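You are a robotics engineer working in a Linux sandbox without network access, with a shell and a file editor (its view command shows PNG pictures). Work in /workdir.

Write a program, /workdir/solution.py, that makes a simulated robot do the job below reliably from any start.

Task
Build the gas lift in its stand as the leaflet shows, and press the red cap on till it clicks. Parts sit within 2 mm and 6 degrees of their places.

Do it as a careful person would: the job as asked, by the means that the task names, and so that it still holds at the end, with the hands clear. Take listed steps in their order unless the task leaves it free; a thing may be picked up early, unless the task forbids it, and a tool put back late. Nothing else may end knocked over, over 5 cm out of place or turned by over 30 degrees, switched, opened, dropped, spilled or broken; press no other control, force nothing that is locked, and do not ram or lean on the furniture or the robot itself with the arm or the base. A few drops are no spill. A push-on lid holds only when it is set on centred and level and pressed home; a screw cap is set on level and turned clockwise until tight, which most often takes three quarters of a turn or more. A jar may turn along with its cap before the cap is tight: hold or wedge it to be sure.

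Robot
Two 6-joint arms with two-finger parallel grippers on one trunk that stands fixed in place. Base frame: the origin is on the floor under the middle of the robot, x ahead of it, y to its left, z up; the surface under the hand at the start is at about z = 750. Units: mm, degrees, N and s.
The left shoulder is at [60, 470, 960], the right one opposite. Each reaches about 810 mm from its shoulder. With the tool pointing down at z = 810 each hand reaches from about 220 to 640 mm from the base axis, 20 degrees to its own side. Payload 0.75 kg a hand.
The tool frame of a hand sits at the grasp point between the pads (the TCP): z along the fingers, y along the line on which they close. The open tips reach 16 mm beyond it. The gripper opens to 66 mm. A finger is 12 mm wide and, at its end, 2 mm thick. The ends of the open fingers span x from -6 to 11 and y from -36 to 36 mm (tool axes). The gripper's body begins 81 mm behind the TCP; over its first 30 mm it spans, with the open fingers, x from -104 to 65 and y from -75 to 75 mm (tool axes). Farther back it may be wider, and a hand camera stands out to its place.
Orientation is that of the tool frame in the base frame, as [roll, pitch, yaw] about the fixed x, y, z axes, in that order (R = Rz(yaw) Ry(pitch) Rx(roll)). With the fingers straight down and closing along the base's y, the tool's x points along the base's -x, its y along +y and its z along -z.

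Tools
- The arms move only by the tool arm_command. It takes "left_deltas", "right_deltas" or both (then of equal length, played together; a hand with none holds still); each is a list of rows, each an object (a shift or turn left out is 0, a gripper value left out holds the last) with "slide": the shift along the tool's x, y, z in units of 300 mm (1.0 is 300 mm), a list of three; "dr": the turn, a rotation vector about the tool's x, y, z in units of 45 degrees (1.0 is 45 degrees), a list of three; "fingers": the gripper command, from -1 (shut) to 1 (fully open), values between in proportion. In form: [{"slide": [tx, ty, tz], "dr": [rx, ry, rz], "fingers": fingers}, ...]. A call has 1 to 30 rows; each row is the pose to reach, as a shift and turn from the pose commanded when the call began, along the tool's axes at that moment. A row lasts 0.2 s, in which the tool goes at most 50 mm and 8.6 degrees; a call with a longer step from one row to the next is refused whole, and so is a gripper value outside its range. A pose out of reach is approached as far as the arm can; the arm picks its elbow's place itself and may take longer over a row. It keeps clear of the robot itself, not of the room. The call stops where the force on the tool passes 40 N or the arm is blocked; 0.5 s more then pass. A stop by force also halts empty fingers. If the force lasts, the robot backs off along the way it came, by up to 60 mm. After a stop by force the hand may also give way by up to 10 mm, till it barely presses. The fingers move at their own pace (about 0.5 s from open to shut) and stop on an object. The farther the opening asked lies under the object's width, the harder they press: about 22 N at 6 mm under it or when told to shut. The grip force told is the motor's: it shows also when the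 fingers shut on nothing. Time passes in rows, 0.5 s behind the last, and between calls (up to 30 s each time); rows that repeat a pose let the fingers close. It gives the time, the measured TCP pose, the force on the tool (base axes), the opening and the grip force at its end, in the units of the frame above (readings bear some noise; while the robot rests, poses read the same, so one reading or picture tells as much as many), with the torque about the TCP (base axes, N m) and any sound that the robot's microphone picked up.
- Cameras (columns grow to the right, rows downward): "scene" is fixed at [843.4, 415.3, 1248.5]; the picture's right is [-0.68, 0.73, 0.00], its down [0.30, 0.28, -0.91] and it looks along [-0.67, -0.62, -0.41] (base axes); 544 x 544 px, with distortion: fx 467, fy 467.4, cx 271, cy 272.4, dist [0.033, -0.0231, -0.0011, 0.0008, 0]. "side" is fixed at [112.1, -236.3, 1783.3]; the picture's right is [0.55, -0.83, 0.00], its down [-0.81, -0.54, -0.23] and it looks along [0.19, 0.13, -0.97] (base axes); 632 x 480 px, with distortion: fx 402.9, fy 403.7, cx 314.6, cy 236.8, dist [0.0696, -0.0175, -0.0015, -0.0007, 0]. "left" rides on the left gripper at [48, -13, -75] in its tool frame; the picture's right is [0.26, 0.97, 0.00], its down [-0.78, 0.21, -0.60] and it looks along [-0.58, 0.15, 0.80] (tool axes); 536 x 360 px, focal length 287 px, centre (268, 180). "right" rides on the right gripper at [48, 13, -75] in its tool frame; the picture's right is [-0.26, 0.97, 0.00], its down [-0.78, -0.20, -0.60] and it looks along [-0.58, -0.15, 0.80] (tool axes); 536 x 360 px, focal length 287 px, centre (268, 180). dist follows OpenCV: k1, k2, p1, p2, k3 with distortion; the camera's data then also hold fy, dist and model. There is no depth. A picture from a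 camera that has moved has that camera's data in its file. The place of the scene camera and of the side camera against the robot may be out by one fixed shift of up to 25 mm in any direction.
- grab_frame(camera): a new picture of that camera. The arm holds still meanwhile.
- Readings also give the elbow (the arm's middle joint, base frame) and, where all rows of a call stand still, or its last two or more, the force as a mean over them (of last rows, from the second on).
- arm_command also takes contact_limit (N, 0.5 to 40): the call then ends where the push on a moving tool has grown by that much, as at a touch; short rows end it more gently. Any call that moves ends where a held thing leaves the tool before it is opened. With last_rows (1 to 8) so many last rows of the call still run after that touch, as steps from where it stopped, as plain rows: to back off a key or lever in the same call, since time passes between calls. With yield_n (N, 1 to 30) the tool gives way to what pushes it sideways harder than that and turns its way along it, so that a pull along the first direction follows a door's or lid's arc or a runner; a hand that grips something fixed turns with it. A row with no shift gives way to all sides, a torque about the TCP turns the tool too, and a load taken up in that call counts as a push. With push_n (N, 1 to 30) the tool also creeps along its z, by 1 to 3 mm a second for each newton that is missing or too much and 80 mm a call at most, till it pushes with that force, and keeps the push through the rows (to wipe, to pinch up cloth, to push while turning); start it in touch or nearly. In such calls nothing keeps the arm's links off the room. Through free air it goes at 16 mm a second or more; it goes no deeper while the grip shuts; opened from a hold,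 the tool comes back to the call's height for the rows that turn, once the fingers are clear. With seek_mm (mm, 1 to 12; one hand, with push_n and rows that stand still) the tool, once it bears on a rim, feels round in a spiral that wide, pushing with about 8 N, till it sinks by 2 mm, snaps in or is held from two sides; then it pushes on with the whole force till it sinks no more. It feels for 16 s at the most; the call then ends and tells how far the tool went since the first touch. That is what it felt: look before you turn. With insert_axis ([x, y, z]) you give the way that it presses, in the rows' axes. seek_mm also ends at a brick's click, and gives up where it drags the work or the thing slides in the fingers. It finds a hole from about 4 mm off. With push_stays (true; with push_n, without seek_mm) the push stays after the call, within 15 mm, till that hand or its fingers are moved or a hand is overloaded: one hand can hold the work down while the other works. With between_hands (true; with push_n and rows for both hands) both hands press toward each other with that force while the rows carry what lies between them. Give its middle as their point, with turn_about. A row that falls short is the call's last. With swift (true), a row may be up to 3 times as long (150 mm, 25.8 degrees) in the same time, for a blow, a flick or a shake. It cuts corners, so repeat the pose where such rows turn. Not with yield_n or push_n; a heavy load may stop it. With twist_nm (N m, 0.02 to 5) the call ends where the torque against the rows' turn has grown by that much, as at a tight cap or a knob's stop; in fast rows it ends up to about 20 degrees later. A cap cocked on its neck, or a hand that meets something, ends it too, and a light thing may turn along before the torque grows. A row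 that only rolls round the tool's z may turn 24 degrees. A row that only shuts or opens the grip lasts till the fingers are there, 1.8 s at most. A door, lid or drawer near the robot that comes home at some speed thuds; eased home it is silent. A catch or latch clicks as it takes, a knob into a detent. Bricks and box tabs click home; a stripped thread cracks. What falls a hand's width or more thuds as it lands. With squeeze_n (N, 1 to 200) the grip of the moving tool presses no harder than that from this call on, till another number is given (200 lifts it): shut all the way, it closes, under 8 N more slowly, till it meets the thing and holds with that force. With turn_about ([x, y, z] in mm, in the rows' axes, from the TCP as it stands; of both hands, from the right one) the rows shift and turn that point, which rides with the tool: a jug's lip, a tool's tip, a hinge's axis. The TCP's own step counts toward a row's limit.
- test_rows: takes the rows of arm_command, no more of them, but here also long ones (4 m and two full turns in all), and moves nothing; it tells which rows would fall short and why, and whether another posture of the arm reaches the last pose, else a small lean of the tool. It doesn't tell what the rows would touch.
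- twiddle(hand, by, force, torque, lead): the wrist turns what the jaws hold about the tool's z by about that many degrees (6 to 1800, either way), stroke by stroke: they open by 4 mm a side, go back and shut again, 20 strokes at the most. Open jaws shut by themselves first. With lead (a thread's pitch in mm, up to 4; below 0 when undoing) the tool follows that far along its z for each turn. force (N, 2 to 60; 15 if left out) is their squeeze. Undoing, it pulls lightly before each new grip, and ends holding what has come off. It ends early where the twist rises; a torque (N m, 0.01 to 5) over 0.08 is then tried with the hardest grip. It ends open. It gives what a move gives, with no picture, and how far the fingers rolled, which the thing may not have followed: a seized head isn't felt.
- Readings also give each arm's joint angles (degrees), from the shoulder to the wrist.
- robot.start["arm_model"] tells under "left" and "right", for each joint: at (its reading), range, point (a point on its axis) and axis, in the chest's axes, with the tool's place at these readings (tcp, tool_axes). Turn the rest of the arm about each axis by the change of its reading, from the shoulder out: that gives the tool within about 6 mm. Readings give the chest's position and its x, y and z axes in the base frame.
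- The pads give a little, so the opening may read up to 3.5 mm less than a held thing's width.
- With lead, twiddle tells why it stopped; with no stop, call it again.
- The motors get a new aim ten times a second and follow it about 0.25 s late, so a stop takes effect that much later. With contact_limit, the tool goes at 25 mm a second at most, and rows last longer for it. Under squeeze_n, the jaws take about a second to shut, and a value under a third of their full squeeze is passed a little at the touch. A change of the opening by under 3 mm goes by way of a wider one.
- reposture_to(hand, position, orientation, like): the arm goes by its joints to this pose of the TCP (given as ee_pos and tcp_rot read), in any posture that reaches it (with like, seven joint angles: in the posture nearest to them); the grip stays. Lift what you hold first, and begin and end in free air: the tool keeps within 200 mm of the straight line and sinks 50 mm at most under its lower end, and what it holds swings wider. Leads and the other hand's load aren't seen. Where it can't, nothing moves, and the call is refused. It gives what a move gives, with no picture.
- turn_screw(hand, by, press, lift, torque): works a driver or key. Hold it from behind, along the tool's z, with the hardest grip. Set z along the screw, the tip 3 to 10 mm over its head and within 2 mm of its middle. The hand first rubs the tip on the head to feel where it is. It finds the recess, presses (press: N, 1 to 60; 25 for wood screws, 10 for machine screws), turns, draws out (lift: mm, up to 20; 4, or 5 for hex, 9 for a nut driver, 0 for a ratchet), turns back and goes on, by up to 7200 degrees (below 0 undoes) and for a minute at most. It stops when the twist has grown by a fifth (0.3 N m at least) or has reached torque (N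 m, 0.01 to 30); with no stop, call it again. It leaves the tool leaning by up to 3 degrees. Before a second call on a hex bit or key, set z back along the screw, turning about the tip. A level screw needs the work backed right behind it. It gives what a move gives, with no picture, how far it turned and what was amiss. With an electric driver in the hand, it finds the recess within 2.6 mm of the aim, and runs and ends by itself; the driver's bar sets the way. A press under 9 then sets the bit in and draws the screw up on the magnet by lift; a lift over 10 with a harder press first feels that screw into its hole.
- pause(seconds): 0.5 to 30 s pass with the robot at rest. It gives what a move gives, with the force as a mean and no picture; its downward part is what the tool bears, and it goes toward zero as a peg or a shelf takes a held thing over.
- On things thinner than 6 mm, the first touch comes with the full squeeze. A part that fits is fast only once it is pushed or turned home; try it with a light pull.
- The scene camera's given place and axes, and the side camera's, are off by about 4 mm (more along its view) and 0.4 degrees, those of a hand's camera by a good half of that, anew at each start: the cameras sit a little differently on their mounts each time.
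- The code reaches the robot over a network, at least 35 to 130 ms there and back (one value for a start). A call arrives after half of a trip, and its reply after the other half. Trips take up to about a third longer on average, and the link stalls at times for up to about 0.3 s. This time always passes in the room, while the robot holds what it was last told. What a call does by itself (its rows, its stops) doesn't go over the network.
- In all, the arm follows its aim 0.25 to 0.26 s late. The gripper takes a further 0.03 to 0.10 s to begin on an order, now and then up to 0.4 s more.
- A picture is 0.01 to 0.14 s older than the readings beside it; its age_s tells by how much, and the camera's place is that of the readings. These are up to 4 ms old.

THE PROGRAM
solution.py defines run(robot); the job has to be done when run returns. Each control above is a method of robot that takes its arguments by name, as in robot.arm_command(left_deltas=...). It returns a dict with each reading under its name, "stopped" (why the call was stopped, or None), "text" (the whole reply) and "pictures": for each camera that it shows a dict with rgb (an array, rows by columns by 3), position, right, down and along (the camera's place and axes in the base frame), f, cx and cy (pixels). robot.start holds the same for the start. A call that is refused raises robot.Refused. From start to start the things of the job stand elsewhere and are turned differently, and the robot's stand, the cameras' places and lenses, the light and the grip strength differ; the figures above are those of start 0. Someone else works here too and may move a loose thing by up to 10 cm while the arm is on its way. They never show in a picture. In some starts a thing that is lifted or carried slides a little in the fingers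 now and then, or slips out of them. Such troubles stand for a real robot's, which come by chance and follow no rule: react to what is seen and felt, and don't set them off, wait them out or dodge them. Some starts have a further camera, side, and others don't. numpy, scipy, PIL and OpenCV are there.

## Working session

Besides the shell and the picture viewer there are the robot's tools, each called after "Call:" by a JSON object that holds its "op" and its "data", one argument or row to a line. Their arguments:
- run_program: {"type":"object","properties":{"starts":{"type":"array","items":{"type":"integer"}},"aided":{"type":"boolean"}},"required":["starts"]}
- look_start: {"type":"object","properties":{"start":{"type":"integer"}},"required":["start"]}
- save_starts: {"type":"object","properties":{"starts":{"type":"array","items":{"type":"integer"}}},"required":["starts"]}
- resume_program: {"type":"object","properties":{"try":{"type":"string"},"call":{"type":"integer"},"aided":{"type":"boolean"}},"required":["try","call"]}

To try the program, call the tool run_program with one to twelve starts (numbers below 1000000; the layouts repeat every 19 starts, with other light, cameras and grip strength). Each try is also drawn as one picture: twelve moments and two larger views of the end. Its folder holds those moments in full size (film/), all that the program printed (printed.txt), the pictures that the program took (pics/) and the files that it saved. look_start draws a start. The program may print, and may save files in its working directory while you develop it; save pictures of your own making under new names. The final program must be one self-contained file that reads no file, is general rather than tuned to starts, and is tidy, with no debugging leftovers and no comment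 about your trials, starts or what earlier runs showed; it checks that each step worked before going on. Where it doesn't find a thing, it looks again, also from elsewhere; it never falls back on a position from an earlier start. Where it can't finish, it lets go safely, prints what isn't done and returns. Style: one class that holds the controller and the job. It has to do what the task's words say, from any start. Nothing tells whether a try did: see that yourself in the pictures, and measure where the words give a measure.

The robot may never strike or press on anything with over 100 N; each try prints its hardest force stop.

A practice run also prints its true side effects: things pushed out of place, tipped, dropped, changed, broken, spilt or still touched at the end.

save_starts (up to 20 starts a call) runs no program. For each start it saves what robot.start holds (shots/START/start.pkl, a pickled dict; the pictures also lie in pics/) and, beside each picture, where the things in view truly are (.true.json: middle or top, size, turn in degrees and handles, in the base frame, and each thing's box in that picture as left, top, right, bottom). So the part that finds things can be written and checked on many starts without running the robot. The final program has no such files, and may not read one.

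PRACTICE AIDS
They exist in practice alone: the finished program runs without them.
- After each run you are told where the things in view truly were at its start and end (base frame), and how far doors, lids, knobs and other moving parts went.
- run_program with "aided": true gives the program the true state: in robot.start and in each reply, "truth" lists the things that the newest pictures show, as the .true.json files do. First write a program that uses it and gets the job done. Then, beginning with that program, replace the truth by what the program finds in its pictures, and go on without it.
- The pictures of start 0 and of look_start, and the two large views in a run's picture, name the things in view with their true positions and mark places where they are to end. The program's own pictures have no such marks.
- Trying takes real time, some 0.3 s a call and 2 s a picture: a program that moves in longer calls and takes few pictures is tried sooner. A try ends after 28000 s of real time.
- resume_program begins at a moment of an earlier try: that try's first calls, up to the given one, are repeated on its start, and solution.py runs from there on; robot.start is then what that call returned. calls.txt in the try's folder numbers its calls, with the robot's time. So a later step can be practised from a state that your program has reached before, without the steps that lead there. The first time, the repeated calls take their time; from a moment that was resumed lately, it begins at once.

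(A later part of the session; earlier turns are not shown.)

Call:
{"op": "run_program", "data": {
  "starts": [210,211,212,213,214,215,216,217],
  "aided": true
}}

```text
start 210: the program ran to its end; ended at 840 s after 458 calls; force stops 0; side effects: none; picture: runs/032_start210/film.png
truly, at the start (base frame, mm): gas lift stand middle [431.0, 173.0, 771.0], turned 84.0 degrees; gas cylinder middle [440.0, -50.0, 851.0], turned -90.0 degrees; rubber buffer middle [319.0, 117.0, 758.0], turned -134.0 degrees; bearing washer middle [355.0, -105.0, 771.0], turned -90.0 degrees; ball cage middle [355.0, -170.0, 772.0], turned -90.0 degrees; bearing washer middle [355.0, -235.0, 771.0], turned -90.0 degrees; outer tube middle [356.0, -333.0, 813.0], turned 31.0 degrees; retaining cap middle [303.0, -16.0, 759.0], turned 43.0 degrees; gas lift parts board middle [400.0, -140.0, 766.0], turned -90.0 degrees; screw middle [586.0, 274.0, 821.0], turned -90.0 degrees; gas lift leaflet middle [720.0, 40.0, 963.0], turned -90.0 degrees
truly, at the end (base frame, mm): gas lift stand middle [431.0, 173.0, 771.0], turned 84.0 degrees; gas cylinder middle [431.0, 173.0, 855.0], turned -45.0 degrees; rubber buffer middle [431.0, 172.0, 884.0], turned -170.0 degrees; bearing washer middle [431.0, 173.0, 917.0], turned -124.0 degrees; ball cage middle [431.0, 173.0, 921.0], turned -116.0 degrees; bearing washer middle [431.0, 173.0, 924.0], turned -116.0 degrees; outer tube middle [430.0, 173.0, 867.0], turned 66.0 degrees; retaining cap middle [431.0, 173.0, 940.0], turned 57.0 degrees; screw middle [586.0, 274.0, 821.0], turned -90.0 degrees; gas lift column middle [796.0, -384.0, 1078.0], slid to 100.0 (shut 0.0, open 100.0)
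truly, parts that move: gas lift column slides from 0 (shut) to 100 (open) mm: 100 at the start, 100 to 100 on the way, 100 at the end; tension knob turns from 0 (shut) to 2160 (open) degrees: 720 at the start, 720 to 720 on the way, 720 at the end; rocking housing turns from 0 (shut) to 12 (open) degrees: -0 at the start, -0 to -0 on the way, -0 at the end
The gas lift is built and its cap has clicked.

start 211: the program ran to its end; ended at 752 s after 412 calls; force stops 0; side effects: none; picture: runs/032_start211/film.png
truly, at the start (base frame, mm): gas lift stand middle [298.0, 247.0, 771.0], turned 36.0 degrees; gas cylinder middle [384.0, 74.0, 851.0], turned -95.0 degrees; rubber buffer middle [367.0, -41.0, 770.0], turned 46.0 degrees; bearing washer middle [295.0, 27.0, 771.0], turned -95.0 degrees; ball cage middle [289.0, -38.0, 772.0], turned -95.0 degrees; bearing washer middle [283.0, -103.0, 771.0], turned -95.0 degrees; outer tube middle [383.0, -130.0, 825.0], turned -104.0 degrees; retaining cap middle [379.0, -220.0, 759.0], turned -147.0 degrees; gas lift parts board middle [337.0, -12.0, 766.0], turned -95.0 degrees; screw middle [536.0, 374.0, 821.0], turned -90.0 degrees; gas lift leaflet middle [670.0, 140.0, 963.0], turned -90.0 degrees; tension knob middle [664.0, -289.0, 846.0], turned to 720.0 degrees (shut 0.0, open 2160.0); flat screwdriver middle [718.0, -92.0, 764.0], turned 6.0 degrees; screw middle [663.0, 367.0, 821.0], turned -90.0 degrees
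truly, at the end (base frame, mm): gas lift stand middle [298.0, 247.0, 771.0], turned 36.0 degrees; gas cylinder middle [298.0, 247.0, 855.0], turned -83.0 degrees; rubber buffer middle [297.0, 246.0, 884.0], turned 10.0 degrees; bearing washer middle [298.0, 247.0, 917.0], turned -68.0 degrees; ball cage middle [298.0, 247.0, 921.0], turned -128.0 degrees; bearing washer middle [298.0, 247.0, 924.0], turned -158.0 degrees; outer tube middle [298.0, 246.0, 867.0], turned -127.0 degrees; retaining cap middle [298.0, 247.0, 940.0], turned -110.0 degrees; screw middle [536.0, 374.0, 821.0], turned -90.0 degrees
truly, parts that move: tension knob turns from 0 (shut) to 2160 (open) degrees: 720 at the start, 720 to 720 on the way, 720 at the end; rocking housing turns from 0 (shut) to 12 (open) degrees: -0 at the start, -0 to -0 on the way, -0 at the end; height lever turns from 0 (shut) to 10 (open) degrees: -0 at the start, -0 to -0 on the way, -0 at the end; gas lift column slides from 0 (shut) to 100 (open) mm: 100 at the start, 100 to 100 on the way, 100 at the end
The gas lift is built and its cap has clicked.

start 212: the program ran to its end; ended at 920 s after 469 calls; force stops 0; side effects: none; picture: runs/032_start212/film.png
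truly, at the start (base frame, mm): gas lift stand middle [448.0, 207.0, 771.0], turned 111.0 degrees; gas cylinder middle [507.0, -10.0, 851.0], turned -92.0 degrees; rubber buffer middle [477.0, 50.0, 764.0], turned 79.0 degrees; bearing washer middle [420.0, -61.0, 771.0], turned -92.0 degrees; ball cage middle [417.0, -126.0, 772.0], turned -92.0 degrees; bearing washer middle [414.0, -191.0, 771.0], turned -92.0 degrees; outer tube middle [418.0, -338.0, 774.0], turned 179.0 degrees; retaining cap middle [391.0, 73.0, 759.0], turned -155.0 degrees; gas lift parts board middle [463.0, -98.0, 766.0], turned -92.0 degrees; screw middle [636.0, 324.0, 821.0], turned -90.0 degrees; gas lift leaflet middle [770.0, 90.0, 963.0], turned -90.0 degrees
truly, at the end (base frame, mm): gas lift stand middle [448.0, 207.0, 771.0], turned 111.0 degrees; gas cylinder middle [447.0, 207.0, 855.0], turned -45.0 degrees; rubber buffer middle [447.0, 207.0, 884.0], turned 87.0 degrees; bearing washer middle [447.0, 208.0, 917.0], turned -150.0 degrees; ball cage middle [447.0, 208.0, 921.0], turned -135.0 degrees; bearing washer middle [447.0, 208.0, 924.0], turned 12.0 degrees; outer tube middle [447.0, 207.0, 867.0], turned 33.0 degrees; retaining cap middle [447.0, 207.0, 940.0], turned -142.0 degrees; screw middle [636.0, 324.0, 821.0], turned -90.0 degrees
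truly, parts that move: tension knob turns from 0 (shut) to 2160 (open) degrees: 720 at the start, 720 to 720 on the way, 720 at the end; rocking housing turns from 0 (shut) to 12 (open) degrees: -0 at the start, -0 to -0 on the way, -0 at the end; height lever turns from 0 (shut) to 10 (open) degrees: -0 at the start, -0 to -0 on the way, -0 at the end; gas lift column slides from 0 (shut) to 100 (open) mm: 100 at the start, 100 to 100 on the way, 100 at the end
Trouble: the outer tube slipped out of the fingers.
The gas lift is built and its cap has clicked.

start 213: the program ran to its end; ended at 1067 s after 582 calls; force stops 0; side effects: none; picture: runs/032_start213/film.png
truly, at the start (base frame, mm): gas lift stand middle [448.0, 95.0, 771.0], turned -101.0 degrees; gas cylinder middle [511.0, -95.0, 851.0], turned -92.0 degrees; rubber buffer middle [355.0, -346.0, 758.0], turned 10.0 degrees; bearing washer middle [425.0, -148.0, 771.0], turned -92.0 degrees; ball cage middle [423.0, -213.0, 772.0], turned -92.0 degrees; bearing washer middle [421.0, -278.0, 771.0], turned -92.0 degrees; outer tube middle [422.0, -81.0, 825.0], turned 57.0 degrees; retaining cap middle [494.0, -24.0, 761.0], turned 172.0 degrees; gas lift parts board middle [469.0, -184.0, 766.0], turned -92.0 degrees; screw middle [636.0, 224.0, 821.0], turned -90.0 degrees; gas lift leaflet middle [770.0, -10.0, 963.0], turned -90.0 degrees
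truly, at the end (base frame, mm): gas lift stand middle [448.0, 95.0, 771.0], turned -101.0 degrees; gas cylinder middle [448.0, 94.0, 855.0], turned -51.0 degrees; rubber buffer middle [448.0, 94.0, 884.0], turned 88.0 degrees; bearing washer middle [448.0, 94.0, 917.0], turned -111.0 degrees; ball cage middle [448.0, 94.0, 921.0], turned -111.0 degrees; bearing washer middle [448.0, 94.0, 924.0], turned -171.0 degrees; outer tube middle [448.0, 94.0, 867.0], turned 56.0 degrees; retaining cap middle [448.0, 94.0, 940.0], turned -122.0 degrees
truly, parts that move: tension knob turns from 0 (shut) to 2160 (open) degrees: 720 at the start, 720 to 720 on the way, 720 at the end; spares carton right bottom flap turns from 90 (shut) to 0 (open) degrees: -0 at the start, -0 to -0 on the way, -0 at the end; spares carton back bottom flap turns from 90 (shut) to 0 (open) degrees: 0 at the start, 0 to 0 on the way, 0 at the end; rocking housing turns from 0 (shut) to 12 (open) degrees: -0 at the start, -0 to -0 on the way, -0 at the end; spares carton back wall turns from 90 (shut) to 0 (open) degrees: 178 at the start, 178 to 178 on the way, 178 at the end
Trouble: the right arm can't reach far enough.
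The gas lift is built and its cap has clicked.

start 214: the program ran to its end; ended at 860 s after 474 calls; force stops 0; side effects: none; picture: runs/032_start214/film.png
truly, at the start (base frame, mm): gas lift stand middle [363.0, 167.0, 771.0], turned 56.0 degrees; gas cylinder middle [456.0, 3.0, 851.0], turned -90.0 degrees; rubber buffer middle [323.0, -139.0, 758.0], turned 66.0 degrees; bearing washer middle [371.0, -52.0, 771.0], turned -90.0 degrees; ball cage middle [372.0, -117.0, 772.0], turned -90.0 degrees; bearing washer middle [372.0, -182.0, 771.0], turned -90.0 degrees; outer tube middle [482.0, -335.0, 775.0], turned 2.0 degrees; retaining cap middle [351.0, -285.0, 759.0], turned -92.0 degrees; gas lift parts board middle [417.0, -87.0, 766.0], turned -90.0 degrees; tension knob middle [714.0, -339.0, 846.0], turned to 720.0 degrees (shut 0.0, open 2160.0)
truly, at the end (base frame, mm): gas lift stand middle [363.0, 167.0, 771.0], turned 56.0 degrees; gas cylinder middle [363.0, 167.0, 855.0], turned -104.0 degrees; rubber buffer middle [362.0, 167.0, 884.0], turned 92.0 degrees; bearing washer middle [363.0, 168.0, 917.0], turned -158.0 degrees; ball cage middle [363.0, 168.0, 921.0], turned 0.0 degrees; bearing washer middle [363.0, 168.0, 924.0], turned 11.0 degrees; outer tube middle [362.0, 167.0, 867.0], turned 64.0 degrees; retaining cap middle [363.0, 167.0, 940.0], turned -41.0 degrees; screw middle [586.0, 324.0, 821.0], turned -90.0 degrees
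truly, parts that move: tension knob turns from 0 (shut) to 2160 (open) degrees: 720 at the start, 720 to 720 on the way, 720 at the end; gas lift column slides from 0 (shut) to 100 (open) mm: 100 at the start, 100 to 100 on the way, 100 at the end; rocking housing turns from 0 (shut) to 12 (open) degrees: -0 at the start, -0 to -0 on the way, -0 at the end; height lever turns from 0 (shut) to 10 (open) degrees: -0 at the start, -0 to -0 on the way, -0 at the end
The gas lift is built and its cap has clicked.

start 215: the program ran to its end; ended at 752 s after 415 calls; force stops 0; side effects: none; picture: runs/032_start215/film.png
truly, at the start (base frame, mm): gas lift stand middle [317.0, 139.0, 771.0], turned -15.0 degrees; gas cylinder middle [379.0, -13.0, 851.0], turned -87.0 degrees; rubber buffer middle [433.0, 113.0, 758.0], turned -76.0 degrees; bearing washer middle [297.0, -73.0, 771.0], turned -87.0 degrees; ball cage middle [301.0, -138.0, 772.0], turned -87.0 degrees; bearing washer middle [304.0, -203.0, 771.0], turned -87.0 degrees; outer tube middle [418.0, -313.0, 813.0], turned -57.0 degrees; retaining cap middle [254.0, -221.0, 759.0], turned 141.0 degrees; gas lift parts board middle [344.0, -106.0, 766.0], turned -87.0 degrees; screw middle [536.0, 274.0, 821.0], turned -90.0 degrees; gas lift leaflet middle [670.0, 40.0, 963.0], turned -90.0 degrees; flat screwdriver middle [718.0, -192.0, 764.0], turned 6.0 degrees; tension knob middle [664.0, -389.0, 846.0], turned to 720.0 degrees (shut 0.0, open 2160.0); gas lift column middle [746.0, -384.0, 1078.0], slid to 100.0 (shut 0.0, open 100.0); rocking housing middle [719.0, -385.0, 809.0], turned to -0.0 degrees (shut 0.0, open 12.0)
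truly, at the end (base frame, mm): gas lift stand middle [317.0, 139.0, 771.0], turned -15.0 degrees; gas cylinder middle [316.0, 139.0, 855.0], turned -85.0 degrees; rubber buffer middle [316.0, 139.0, 884.0], turned -54.0 degrees; bearing washer middle [316.0, 139.0, 917.0], turned 13.0 degrees; ball cage middle [316.0, 139.0, 921.0], turned -146.0 degrees; bearing washer middle [316.0, 139.0, 924.0], turned 94.0 degrees; outer tube middle [315.0, 140.0, 867.0], turned -12.0 degrees; retaining cap middle [316.0, 139.0, 940.0], turned 159.0 degrees; gas lift column middle [746.0, -384.0, 1078.0], slid to 100.0 (shut 0.0, open 100.0); screw middle [536.0, 274.0, 821.0], turned -90.0 degrees; tension knob middle [664.0, -389.0, 846.0], turned to 720.0 degrees (shut 0.0, open 2160.0)
truly, parts that move: tension knob turns from 0 (shut) to 2160 (open) degrees: 720 at the start, 720 to 720 on the way, 720 at the end; gas lift column slides from 0 (shut) to 100 (open) mm: 100 at the start, 100 to 100 on the way, 100 at the end; rocking housing turns from 0 (shut) to 12 (open) degrees: -0 at the start, -0 to -0 on the way, -0 at the end; height lever turns from 0 (shut) to 10 (open) degrees: -0 at the start, -0 to -0 on the way, -0 at the end
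Trouble: there is no free way for the left arm.
The gas lift is built and its cap has clicked.

start 216: the program ran to its end; ended at 810 s after 442 calls; force stops 0; side effects: none; picture: runs/032_start216/film.png
truly, at the start (base frame, mm): gas lift stand middle [361.0, 172.0, 771.0], turned 161.0 degrees; gas cylinder middle [405.0, -64.0, 851.0], turned -95.0 degrees; rubber buffer middle [367.0, 25.0, 758.0], turned 118.0 degrees; bearing washer middle [315.0, -111.0, 771.0], turned -95.0 degrees; ball cage middle [310.0, -176.0, 772.0], turned -95.0 degrees; bearing washer middle [304.0, -240.0, 771.0], turned -95.0 degrees; outer tube middle [397.0, -153.0, 825.0], turned -95.0 degrees; retaining cap middle [348.0, -29.0, 771.0], turned -136.0 degrees; screw middle [536.0, 274.0, 821.0], turned -90.0 degrees; gas lift parts board middle [357.0, -150.0, 766.0], turned -95.0 degrees; gas lift leaflet middle [670.0, 40.0, 963.0], turned -90.0 degrees
truly, at the end (base frame, mm): gas lift stand middle [361.0, 172.0, 771.0], turned 161.0 degrees; gas cylinder middle [360.0, 172.0, 855.0], turned -39.0 degrees; rubber buffer middle [359.0, 171.0, 884.0], turned 153.0 degrees; bearing washer middle [360.0, 172.0, 917.0], turned 1.0 degrees; ball cage middle [360.0, 172.0, 921.0], turned -15.0 degrees; bearing washer middle [360.0, 172.0, 924.0], turned 105.0 degrees; outer tube middle [359.0, 171.0, 867.0], turned -59.0 degrees; retaining cap middle [360.0, 172.0, 940.0], turned -118.0 degrees; gas lift column middle [746.0, -384.0, 1078.0], slid to 100.0 (shut 0.0, open 100.0); screw middle [536.0, 274.0, 821.0], turned -90.0 degrees; tension knob middle [664.0, -389.0, 846.0], turned to 720.0 degrees (shut 0.0, open 2160.0); cross-head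 screwdriver middle [566.0, 450.0, 764.0], turned -95.0 degrees
truly, parts that move: gas lift column slides from 0 (shut) to 100 (open) mm: 100 at the start, 100 to 100 on the way, 100 at the end; tension knob turns from 0 (shut) to 2160 (open) degrees: 720 at the start, 720 to 720 on the way, 720 at the end; rocking housing turns from 0 (shut) to 12 (open) degrees: -0 at the start, -0 to -0 on the way, -0 at the end
The gas lift is built and its cap has clicked.

start 217: the program ran to its end; ended at 881 s after 451 calls; force stops 0; side effects: none; picture: runs/032_start217/film.png
truly, at the start (base frame, mm): gas lift stand middle [418.0, 70.0, 771.0], turned 89.0 degrees; gas cylinder middle [508.0, -82.0, 851.0], turned -89.0 degrees; rubber buffer middle [523.0, -2.0, 758.0], turned -101.0 degrees; bearing washer middle [424.0, -139.0, 771.0], turned -89.0 degrees; ball cage middle [425.0, -204.0, 772.0], turned -89.0 degrees; bearing washer middle [426.0, -269.0, 771.0], turned -89.0 degrees; outer tube middle [489.0, -211.0, 825.0], turned -159.0 degrees; retaining cap middle [420.0, -361.0, 759.0], turned -123.0 degrees; gas lift parts board middle [469.0, -173.0, 766.0], turned -89.0 degrees; screw middle [636.0, 224.0, 821.0], turned -90.0 degrees; gas lift leaflet middle [770.0, -10.0, 963.0], turned -90.0 degrees
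truly, at the end (base frame, mm): gas lift stand middle [418.0, 70.0, 771.0], turned 89.0 degrees; gas cylinder middle [418.0, 70.0, 855.0], turned -82.0 degrees; rubber buffer middle [418.0, 70.0, 884.0], turned -96.0 degrees; bearing washer middle [418.0, 70.0, 917.0], turned 8.0 degrees; ball cage middle [418.0, 70.0, 921.0], turned -22.0 degrees; bearing washer middle [418.0, 70.0, 924.0], turned -122.0 degrees; outer tube middle [417.0, 70.0, 867.0], turned -122.0 degrees; retaining cap middle [418.0, 70.0, 940.0], turned -134.0 degrees
truly, parts that move: tension knob turns from 0 (shut) to 2160 (open) degrees: 720 at the start, 720 to 720 on the way, 720 at the end; rocking housing turns from 0 (shut) to 12 (open) degrees: -0 at the start, -0 to -0 on the way, -0 at the end; gas lift column slides from 0 (shut) to 100 (open) mm: 100 at the start, 100 to 100 on the way, 100 at the end
Trouble: the stand isn't where it was.
The gas lift is built and its cap has clicked.
```

```bash
cd /workdir && grep -B8 -A14 TROUBLE runs/032_start213/out.txt | cut -c1-150; echo; grep -B3 -A3 TROUBLE runs/032_start215/out.txt | cut -c1-150; grep -h "^END" runs/032*/out.txt; cat dev/rec.py 2>/dev/null | head -60; cat build.py
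```

```text
#222 p52 cg [0.75 0.75] w24.5 [3.1 -0.2 12.6][37.6 0.9] m[2.1 -0.3 217]/2 t[1 -3 220]/3 sb
#224 p53 cg [0.73 0.72] w24.5 [3 -0.2 12.8][36.4 1.2] m[-1 1 192.1]/1 t[-2 -2 195]/4 sb
#231 p53 sink 37..8 -> 26.0 F[2.3 1.2 2 1.1 2 3.5] lag[1.4 1.4 7.2]
#233 p54 cg [0.74 0.73] w24.5 [2.9 -0.2 12.9][35.7 1.3] m[-0.1 -0.9 192.3]/1 t[-1 -4 195]/4 sb
#239 p54 sink 34..8 -> 23.2 F[1.8 1.9 1.5 1.3 0.8 2.8] lag[1.3 0.5 7.8]
#241 p55 cg [0.72 0.72] w24.5 [2.9 -0.2 12.9][34.8 1.4] m[0.4 -0.1 190.9]/1 t[-1 -3 195]/4 sb
#248 p55 sink 31..8 -> 26.8 F[1.9 1.8 1.8 2.5 2.7 2] lag[1.8 0.6 7.2]
#250 p56 cg [0.73 0.73] w24.5 [2.8 -0.2 13][34.5 1.4] m[-0.3 -2.9 190.5]/0 t[-1 -5 193]/5 sb
#250 p56 lower TROUBLE the right arm can't reach far enough [0.73 0.73]
#253 p57 cg [0.74 0.74] w24.5 [2.9 -0.2 13][34.6 1.5] m[-0.5 -3.6 210.8]/0 t[-2 -6 214]/5 sb
#253 p57 rest [429 -146 770]/0
#256 p58 cg [0.75 0.75] w24.5 [2.3 -0.4 13.7][35.3 1.7] m[-21.3 -241.9 43.3]/0 t[-23 -244 46]/5 b
#258 p59 cg [0.75 0.74] w24.5 [2.2 -0.4 13.8][35.1 2] m[-22.7 -242.3 25.1]/0 t[-24 -244 28]/5 b
#264 p59 sink 16..-12 -> 1.8 F[2.2 2.8 3.1 2.4 4.4 6.5] lag[2.7 1.7 3.4]
#266 p60 cg [0.75 0.75] w24.5 [2.3 -0.4 13.7][35.1 2.2] m[-20.7 -242.1 28.2]/0 t[-22 -244 31]/5 b
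#278 p60 sink 16..-12 -> -2.2 F[2.3 3.7 3.2 3.2 4.3 7.2] lag[0.4 0.8 2.8]
#279 p61 cg [0.72 0.72] w24.5 [2.6 -0.4 13.1][34.9 2.4] m[-21.5 -242.2 7.5]/1 t[-23 -244 10]/3 b
#283 p61 === lower washer right pitch 40  q[26 39 101 60 46 61]
#285 p62 confirm 0.73 m[-21.7 -242.8 9]/0 t[-23 -244 9]/0 b rip 0.2
#287 p63 confirm 0.74 m[-21.8 -242.7 9]/0 t[-23 -244 9]/0 b rip nan
#292 p63 sink 6..0 -> None F[2.3 3.5 3.4 3.4 4.5 3.1] lag[-0.6 -0.2 0.4]
#295 p64 cg [0.75 0.75] w24.5 [1.9 -0.3 14.3][39.9 0.5] m[-22.5 -241.7 57]/1 t[-24 -244 59]/1 b
#298 p65 cg [0.75 0.75] w24.5 [2.1 -0.2 14][38.1 0.5] m[-0.6 1.8 218.1]/3 t[-1 -1 221]/1 sb

#81 p27 sink 34..-12 -> -1.1 F[0.3 1.1 0.4 0.8 2.9 7.7] lag[0.3 -0.9 3.3]
#89 p29 seated True 0.65 d[-0.3 0.2 0.4] rip m[0 0 93.5]/0 t[-1 1 93]/0
#89 p29 === rubber buffer left pitch 20  q[-52 42 86 26 46 93]
#89 p29 travel TROUBLE there is no free way for the left arm [0.64 0.65]
#91 p29 === rubber buffer left pitch 20  q[-52 42 86 26 46 93]
#93 p30 confirm 0.74 m[118.3 -25.3 -4]/0 t[116 -26 -4]/0 sb 
#95 p31 confirm 0.73 m[118.4 -24.9 -4]/0 t[116 -26 -4]/0 sb 
END [] cpu 116
END [] cpu 109
END [] cpu 141
END [] cpu 142
END [] cpu 125
END [] cpu 108
END [] cpu 117
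END [] cpu 114
import sys,glob
src=''.join(open(f).read() for f in sorted(glob.glob('/workdir/src/*.py')))
if len(sys.argv)>1: src+=open('/workdir/dev/harness.py').read()+''.join(open(f).read() for f in sys.argv[1:])
open('/workdir/solution.py','w').write(src); compile(src,'solution.py','exec'); print(src.count('\n'),'lines')
```

Call:
{"op": "run_program", "data": {
  "starts": [218,219,220,221,222,223,224,225],
  "aided": true
}}

```text
start 218: the program ran to its end; ended at 832 s after 425 calls; force stops 0; side effects: none; picture: runs/033_start218/film.png
truly, at the start (base frame, mm): gas lift stand middle [425.0, 71.0, 771.0], turned -137.0 degrees; gas cylinder middle [502.0, -143.0, 851.0], turned -89.0 degrees; rubber buffer middle [463.0, -87.0, 764.0], turned -83.0 degrees; bearing washer middle [418.0, -199.0, 771.0], turned -89.0 degrees; ball cage middle [419.0, -264.0, 772.0], turned -89.0 degrees; bearing washer middle [420.0, -329.0, 771.0], turned -89.0 degrees; outer tube middle [465.0, -410.0, 813.0], turned -96.0 degrees; retaining cap middle [340.0, -142.0, 759.0], turned 17.0 degrees; gas lift parts board middle [464.0, -234.0, 766.0], turned -89.0 degrees; screw middle [636.0, 174.0, 821.0], turned -90.0 degrees; gas lift leaflet middle [770.0, -60.0, 963.0], turned -90.0 degrees
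truly, at the end (base frame, mm): gas lift stand middle [425.0, 71.0, 771.0], turned -137.0 degrees; gas cylinder middle [425.0, 70.0, 855.0], turned -97.0 degrees; rubber buffer middle [426.0, 70.0, 884.0], turned -95.0 degrees; bearing washer middle [426.0, 70.0, 917.0], turned 42.0 degrees; ball cage middle [426.0, 70.0, 921.0], turned 72.0 degrees; bearing washer middle [425.0, 70.0, 924.0], turned 116.0 degrees; outer tube middle [425.0, 69.0, 867.0], turned -36.0 degrees; retaining cap middle [425.0, 70.0, 940.0], turned 36.0 degrees
truly, parts that move: tension knob turns from 0 (shut) to 2160 (open) degrees: 720 at the start, 720 to 720 on the way, 720 at the end; spares carton right bottom flap turns from 90 (shut) to 0 (open) degrees: -0 at the start, -0 to -0 on the way, -0 at the end; rocking housing turns from 0 (shut) to 12 (open) degrees: -0 at the start, -0 to -0 on the way, -0 at the end; gas lift column slides from 0 (shut) to 100 (open) mm: 100 at the start, 100 to 100 on the way, 100 at the end
The gas lift is built and its cap has clicked.

start 219: the program ran to its end; ended at 711 s after 382 calls; force stops 0; side effects: none; picture: runs/033_start219/film.png
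truly, at the start (base frame, mm): gas lift stand middle [289.0, 82.0, 771.0], turned 9.0 degrees; gas cylinder middle [340.0, -150.0, 851.0], turned -90.0 degrees; rubber buffer middle [245.0, -399.0, 758.0], turned -20.0 degrees; bearing washer middle [255.0, -205.0, 771.0], turned -90.0 degrees; ball cage middle [255.0, -270.0, 772.0], turned -90.0 degrees; bearing washer middle [255.0, -335.0, 771.0], turned -90.0 degrees; outer tube middle [291.0, -55.0, 813.0], turned 72.0 degrees; retaining cap middle [207.0, -240.0, 759.0], turned -140.0 degrees; screw middle [486.0, 174.0, 821.0], turned -90.0 degrees; gas lift parts board middle [300.0, -240.0, 766.0], turned -90.0 degrees; gas lift leaflet middle [620.0, -60.0, 963.0], turned -90.0 degrees; screw middle [613.0, 167.0, 821.0], turned -90.0 degrees; tension knob middle [614.0, -489.0, 846.0], turned to 720.0 degrees (shut 0.0, open 2160.0); chair seat middle [678.0, -18.0, 790.0], turned -90.0 degrees; flat screwdriver middle [668.0, -292.0, 764.0], turned 6.0 degrees; gas lift column middle [696.0, -484.0, 1078.0], slid to 100.0 (shut 0.0, open 100.0)
truly, at the end (base frame, mm): gas lift stand middle [289.0, 82.0, 771.0], turned 9.0 degrees; gas cylinder middle [289.0, 82.0, 855.0], turned -63.0 degrees; rubber buffer middle [289.0, 81.0, 884.0], turned 137.0 degrees; bearing washer middle [289.0, 82.0, 917.0], turned 146.0 degrees; ball cage middle [290.0, 82.0, 921.0], turned 153.0 degrees; bearing washer middle [290.0, 82.0, 924.0], turned 142.0 degrees; outer tube middle [289.0, 81.0, 867.0], turned 78.0 degrees; retaining cap middle [289.0, 82.0, 940.0], turned 129.0 degrees; gas lift column middle [696.0, -484.0, 1078.0], slid to 100.0 (shut 0.0, open 100.0); tension knob middle [614.0, -489.0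, 846.0], turned to 720.0 degrees (shut 0.0, open 2160.0); cross-head screwdriver middle [516.0, 350.0, 764.0], turned -95.0 degrees
truly, parts that move: tension knob turns from 0 (shut) to 2160 (open) degrees: 720 at the start, 720 to 720 on the way, 720 at the end; gas lift column slides from 0 (shut) to 100 (open) mm: 100 at the start, 100 to 100 on the way, 100 at the end; rocking housing turns from 0 (shut) to 12 (open) degrees: -0 at the start, -0 to -0 on the way, -0 at the end
The gas lift is built and its cap has clicked.

start 220: the program ran to its end; ended at 823 s after 430 calls; force stops 0; side effects: none; picture: runs/033_start220/film.png
truly, at the start (base frame, mm): gas lift stand middle [425.0, 225.0, 771.0], turned -82.0 degrees; gas cylinder middle [425.0, -13.0, 851.0], turned -90.0 degrees; rubber buffer middle [373.0, -3.0, 770.0], turned 18.0 degrees; bearing washer middle [340.0, -68.0, 771.0], turned -90.0 degrees; ball cage middle [340.0, -133.0, 772.0], turned -90.0 degrees; bearing washer middle [340.0, -198.0, 771.0], turned -90.0 degrees; outer tube middle [514.0, -303.0, 775.0], turned 34.0 degrees; retaining cap middle [336.0, 72.0, 759.0], turned 54.0 degrees; gas lift parts board middle [385.0, -103.0, 766.0], turned -90.0 degrees; screw middle [586.0, 324.0, 821.0], turned -90.0 degrees; gas lift leaflet middle [720.0, 90.0, 963.0], turned -90.0 degrees
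truly, at the end (base frame, mm): gas lift stand middle [425.0, 225.0, 771.0], turned -82.0 degrees; gas cylinder middle [424.0, 225.0, 855.0], turned -45.0 degrees; rubber buffer middle [424.0, 224.0, 884.0], turned 75.0 degrees; bearing washer middle [424.0, 225.0, 917.0], turned 13.0 degrees; ball cage middle [424.0, 225.0, 921.0], turned 13.0 degrees; bearing washer middle [424.0, 225.0, 924.0], turned 24.0 degrees; outer tube middle [424.0, 224.0, 867.0], turned 106.0 degrees; retaining cap middle [424.0, 225.0, 940.0], turned 75.0 degrees; screw middle [586.0, 324.0, 821.0], turned -90.0 degrees
truly, parts that move: tension knob turns from 0 (shut) to 2160 (open) degrees: 720 at the start, 720 to 720 on the way, 720 at the end; gas lift column slides from 0 (shut) to 100 (open) mm: 100 at the start, 100 to 100 on the way, 100 at the end; rocking housing turns from 0 (shut) to 12 (open) degrees: -0 at the start, -0 to -0 on the way, -0 at the end; height lever turns from 0 (shut) to 10 (open) degrees: -0 at the start, -0 to -0 on the way, -0 at the end
The gas lift is built and its cap has clicked.

start 221: the program ran to its end; ended at 810 s after 433 calls; force stops 0; side effects: none; picture: runs/033_start221/film.png
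truly, at the start (base frame, mm): gas lift stand middle [441.0, 235.0, 771.0], turned -134.0 degrees; gas cylinder middle [490.0, 50.0, 851.0], turned -90.0 degrees; rubber buffer middle [344.0, -33.0, 758.0], turned -61.0 degrees; bearing washer middle [405.0, -5.0, 771.0], turned -90.0 degrees; ball cage middle [405.0, -70.0, 772.0], turned -90.0 degrees; bearing washer middle [405.0, -135.0, 771.0], turned -90.0 degrees; outer tube middle [484.0, -231.0, 813.0], turned -142.0 degrees; retaining cap middle [354.0, -131.0, 759.0], turned -43.0 degrees; gas lift parts board middle [450.0, -40.0, 766.0], turned -90.0 degrees; flat screwdriver middle [818.0, -92.0, 764.0], turned 6.0 degrees; tension knob middle [764.0, -289.0, 846.0], turned to 720.0 degrees (shut 0.0, open 2160.0); gas lift leaflet middle [770.0, 140.0, 963.0], turned -90.0 degrees
truly, at the end (base frame, mm): gas lift stand middle [441.0, 235.0, 771.0], turned -134.0 degrees; gas cylinder middle [441.0, 234.0, 855.0], turned -64.0 degrees; rubber buffer middle [441.0, 234.0, 884.0], turned 22.0 degrees; bearing washer middle [440.0, 234.0, 917.0], turned -127.0 degrees; ball cage middle [441.0, 234.0, 921.0], turned -145.0 degrees; bearing washer middle [441.0, 234.0, 924.0], turned -115.0 degrees; outer tube middle [440.0, 234.0, 867.0], turned -87.0 degrees; retaining cap middle [441.0, 234.0, 940.0], turned 28.0 degrees; screw middle [636.0, 374.0, 821.0], turned -90.0 degrees
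truly, parts that move: tension knob turns from 0 (shut) to 2160 (open) degrees: 720 at the start, 720 to 720 on the way, 720 at the end; rocking housing turns from 0 (shut) to 12 (open) degrees: -0 at the start, -0 to -0 on the way, -0 at the end; gas lift column slides from 0 (shut) to 100 (open) mm: 100 at the start, 100 to 100 on the way, 100 at the end; height lever turns from 0 (shut) to 10 (open) degrees: -0 at the start, -0 to -0 on the way, -0 at the end
The gas lift is built and its cap has clicked.

start 222: the program ran to its end; ended at 674 s after 374 calls; force stops 0; side effects: none; picture: runs/033_start222/film.png
truly, at the start (base frame, mm): gas lift stand middle [363.0, -4.0, 771.0], turned 174.0 degrees; gas cylinder middle [376.0, -137.0, 851.0], turned -89.0 degrees; rubber buffer middle [251.0, -17.0, 758.0], turned 134.0 degrees; bearing washer middle [292.0, -193.0, 771.0], turned -89.0 degrees; ball cage middle [293.0, -258.0, 772.0], turned -89.0 degrees; bearing washer middle [294.0, -323.0, 771.0], turned -89.0 degrees; outer tube middle [393.0, -192.0, 825.0], turned 178.0 degrees; retaining cap middle [408.0, -259.0, 771.0], turned -7.0 degrees; gas lift parts board middle [337.0, -228.0, 766.0], turned -89.0 degrees; screw middle [536.0, 174.0, 821.0], turned -90.0 degrees; gas lift leaflet middle [670.0, -60.0, 963.0], turned -90.0 degrees; flat screwdriver middle [718.0, -292.0, 764.0], turned 6.0 degrees; screw middle [663.0, 167.0, 821.0], turned -90.0 degrees; tension knob middle [664.0, -489.0, 846.0], turned to 720.0 degrees (shut 0.0, open 2160.0); chair seat middle [728.0, -18.0, 790.0], turned -90.0 degrees; gas lift column middle [746.0, -484.0, 1078.0], slid to 100.0 (shut 0.0, open 100.0)
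truly, at the end (base frame, mm): gas lift stand middle [363.0, -4.0, 771.0], turned 174.0 degrees; gas cylinder middle [363.0, -4.0, 855.0], turned -100.0 degrees; rubber buffer middle [364.0, -4.0, 884.0], turned 18.0 degrees; bearing washer middle [363.0, -4.0, 917.0], turned -33.0 degrees; ball cage middle [363.0, -4.0, 921.0], turned -40.0 degrees; bearing washer middle [364.0, -4.0, 924.0], turned 173.0 degrees; outer tube middle [364.0, -4.0, 867.0], turned 164.0 degrees; retaining cap middle [363.0, -4.0, 940.0], turned 66.0 degrees; gas lift column middle [746.0, -484.0, 1078.0], slid to 100.0 (shut 0.0, open 100.0); tension knob middle [664.0, -489.0, 846.0], turned to 720.0 degrees (shut 0.0, open 2160.0); cross-head screwdriver middle [566.0, 350.0, 764.0], turned -95.0 degrees
truly, parts that move: tension knob turns from 0 (shut) to 2160 (open) degrees: 720 at the start, 720 to 720 on the way, 720 at the end; gas lift column slides from 0 (shut) to 100 (open) mm: 100 at the start, 100 to 100 on the way, 100 at the end; rocking housing turns from 0 (shut) to 12 (open) degrees: -0 at the start, -0 to -0 on the way, -0 at the end
The gas lift is built and its cap has clicked.

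start 223: the program ran to its end; ended at 807 s after 450 calls; force stops 0; side effects: none; picture: runs/033_start223/film.png
truly, at the start (base frame, mm): gas lift stand middle [313.0, 231.0, 771.0], turned 92.0 degrees; gas cylinder middle [387.0, 3.0, 851.0], turned -89.0 degrees; rubber buffer middle [282.0, 36.0, 770.0], turned 128.0 degrees; bearing washer middle [303.0, -53.0, 771.0], turned -89.0 degrees; ball cage middle [303.0, -118.0, 772.0], turned -89.0 degrees; bearing washer middle [304.0, -183.0, 771.0], turned -89.0 degrees; outer tube middle [413.0, -263.0, 813.0], turned -23.0 degrees; retaining cap middle [391.0, -131.0, 771.0], turned 97.0 degrees; gas lift parts board middle [348.0, -88.0, 766.0], turned -89.0 degrees; screw middle [536.0, 324.0, 821.0], turned -90.0 degrees; gas lift leaflet middle [670.0, 90.0, 963.0], turned -90.0 degrees; screw middle [663.0, 317.0, 821.0], turned -90.0 degrees; flat screwdriver middle [718.0, -142.0, 764.0], turned 6.0 degrees; chair seat middle [728.0, 132.0, 790.0], turned -90.0 degrees; tension knob middle [664.0, -339.0, 846.0], turned to 720.0 degrees (shut 0.0, open 2160.0)
truly, at the end (base frame, mm): gas lift stand middle [313.0, 231.0, 771.0], turned 92.0 degrees; gas cylinder middle [313.0, 231.0, 855.0], turned -78.0 degrees; rubber buffer middle [312.0, 231.0, 884.0], turned 147.0 degrees; bearing washer middle [312.0, 231.0, 917.0], turned -137.0 degrees; ball cage middle [312.0, 231.0, 921.0], turned -153.0 degrees; bearing washer middle [313.0, 231.0, 924.0], turned 2.0 degrees; outer tube middle [312.0, 230.0, 867.0], turned 49.0 degrees; retaining cap middle [313.0, 231.0, 940.0], turned 109.0 degrees; screw middle [536.0, 324.0, 821.0], turned -90.0 degrees; gas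 lift column middle [746.0, -334.0, 1078.0], slid to 100.0 (shut 0.0, open 100.0); tension knob middle [664.0, -339.0, 846.0], turned to 720.0 degrees (shut 0.0, open 2160.0)
truly, parts that move: tension knob turns from 0 (shut) to 2160 (open) degrees: 720 at the start, 720 to 720 on the way, 720 at the end; gas lift column slides from 0 (shut) to 100 (open) mm: 100 at the start, 100 to 100 on the way, 100 at the end; rocking housing turns from 0 (shut) to 12 (open) degrees: -0 at the start, -0 to -0 on the way, -0 at the end; height lever turns from 0 (shut) to 10 (open) degrees: -0 at the start, -0 to -0 on the way, -0 at the end
The gas lift is built and its cap has clicked.

start 224: the program ran to its end; ended at 785 s after 418 calls; force stops 0; side effects: none; picture: runs/033_start224/film.png
truly, at the start (base frame, mm): gas lift stand middle [369.0, 228.0, 771.0], turned 3.0 degrees; gas cylinder middle [365.0, 11.0, 851.0], turned -85.0 degrees; rubber buffer middle [332.0, 112.0, 758.0], turned 141.0 degrees; bearing washer middle [286.0, -51.0, 771.0], turned -85.0 degrees; ball cage middle [292.0, -116.0, 772.0], turned -85.0 degrees; bearing washer middle [298.0, -181.0, 771.0], turned -85.0 degrees; outer tube middle [356.0, -112.0, 825.0], turned -107.0 degrees; retaining cap middle [365.0, -277.0, 759.0], turned -110.0 degrees; gas lift parts board middle [334.0, -82.0, 766.0], turned -85.0 degrees; screw middle [536.0, 324.0, 821.0], turned -90.0 degrees; gas lift leaflet middle [670.0, 90.0, 963.0], turned -90.0 degrees; screw middle [663.0, 317.0, 821.0], turned -90.0 degrees; flat screwdriver middle [718.0, -142.0, 764.0], turned 6.0 degrees; tension knob middle [664.0, -339.0, 846.0], turned to 720.0 degrees (shut 0.0,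 open 2160.0)
truly, at the end (base frame, mm): gas lift stand middle [369.0, 228.0, 771.0], turned 3.0 degrees; gas cylinder middle [368.0, 228.0, 855.0], turned -69.0 degrees; rubber buffer middle [367.0, 228.0, 884.0], turned 147.0 degrees; bearing washer middle [368.0, 228.0, 917.0], turned -7.0 degrees; ball cage middle [368.0, 229.0, 921.0], turned 16.0 degrees; bearing washer middle [368.0, 228.0, 924.0], turned -52.0 degrees; outer tube middle [368.0, 228.0, 867.0], turned -113.0 degrees; retaining cap middle [368.0, 228.0, 940.0], turned 17.0 degrees; screw middle [536.0, 324.0, 821.0], turned -90.0 degrees; gas lift column middle [746.0, -334.0, 1078.0], slid to 100.0 (shut 0.0, open 100.0); cross-head screwdriver middle [566.0, 500.0, 764.0], turned -95.0 degrees; tension knob middle [664.0, -339.0, 846.0], turned to 720.0 degrees (shut 0.0, open 2160.0)
truly, parts that move: tension knob turns from 0 (shut) to 2160 (open) degrees: 720 at the start, 720 to 720 on the way, 720 at the end; gas lift column slides from 0 (shut) to 100 (open) mm: 100 at the start, 100 to 100 on the way, 100 at the end; rocking housing turns from 0 (shut) to 12 (open) degrees: -0 at the start, -0 to -0 on the way, -0 at the end; height lever turns from 0 (shut) to 10 (open) degrees: -0 at the start, -0 to -0 on the way, -0 at the end
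The gas lift is built and its cap has clicked.

start 225: the program ran to its end; ended at 915 s after 460 calls; force stops 0; side effects: none; picture: runs/033_start225/film.png
truly, at the start (base frame, mm): gas lift stand middle [400.0, 174.0, 771.0], turned 140.0 degrees; gas cylinder middle [511.0, -68.0, 851.0], turned -90.0 degrees; rubber buffer middle [466.0, -101.0, 770.0], turned 88.0 degrees; bearing washer middle [426.0, -123.0, 771.0], turned -90.0 degrees; ball cage middle [425.0, -188.0, 772.0], turned -90.0 degrees; bearing washer middle [425.0, -253.0, 771.0], turned -90.0 degrees; outer tube middle [511.0, -158.0, 825.0], turned -90.0 degrees; retaining cap middle [348.0, -88.0, 759.0], turned 110.0 degrees; gas lift parts board middle [471.0, -158.0, 766.0], turned -90.0 degrees; screw middle [636.0, 274.0, 821.0], turned -90.0 degrees
truly, at the end (base frame, mm): gas lift stand middle [400.0, 174.0, 771.0], turned 140.0 degrees; gas cylinder middle [400.0, 173.0, 855.0], turned -52.0 degrees; rubber buffer middle [400.0, 173.0, 884.0], turned 130.0 degrees; bearing washer middle [400.0, 173.0, 917.0], turned -145.0 degrees; ball cage middle [400.0, 173.0, 921.0], turned 5.0 degrees; bearing washer middle [400.0, 173.0, 924.0], turned -115.0 degrees; outer tube middle [400.0, 173.0, 867.0], turned -55.0 degrees; retaining cap middle [400.0, 173.0, 940.0], turned 132.0 degrees
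truly, parts that move: tension knob turns from 0 (shut) to 2160 (open) degrees: 720 at the start, 720 to 720 on the way, 720 at the end; rocking housing turns from 0 (shut) to 12 (open) degrees: -0 at the start, -0 to -0 on the way, -0 at the end; gas lift column slides from 0 (shut) to 100 (open) mm: 100 at the start, 100 to 100 on the way, 100 at the end
The gas lift is built and its cap has clicked.
```

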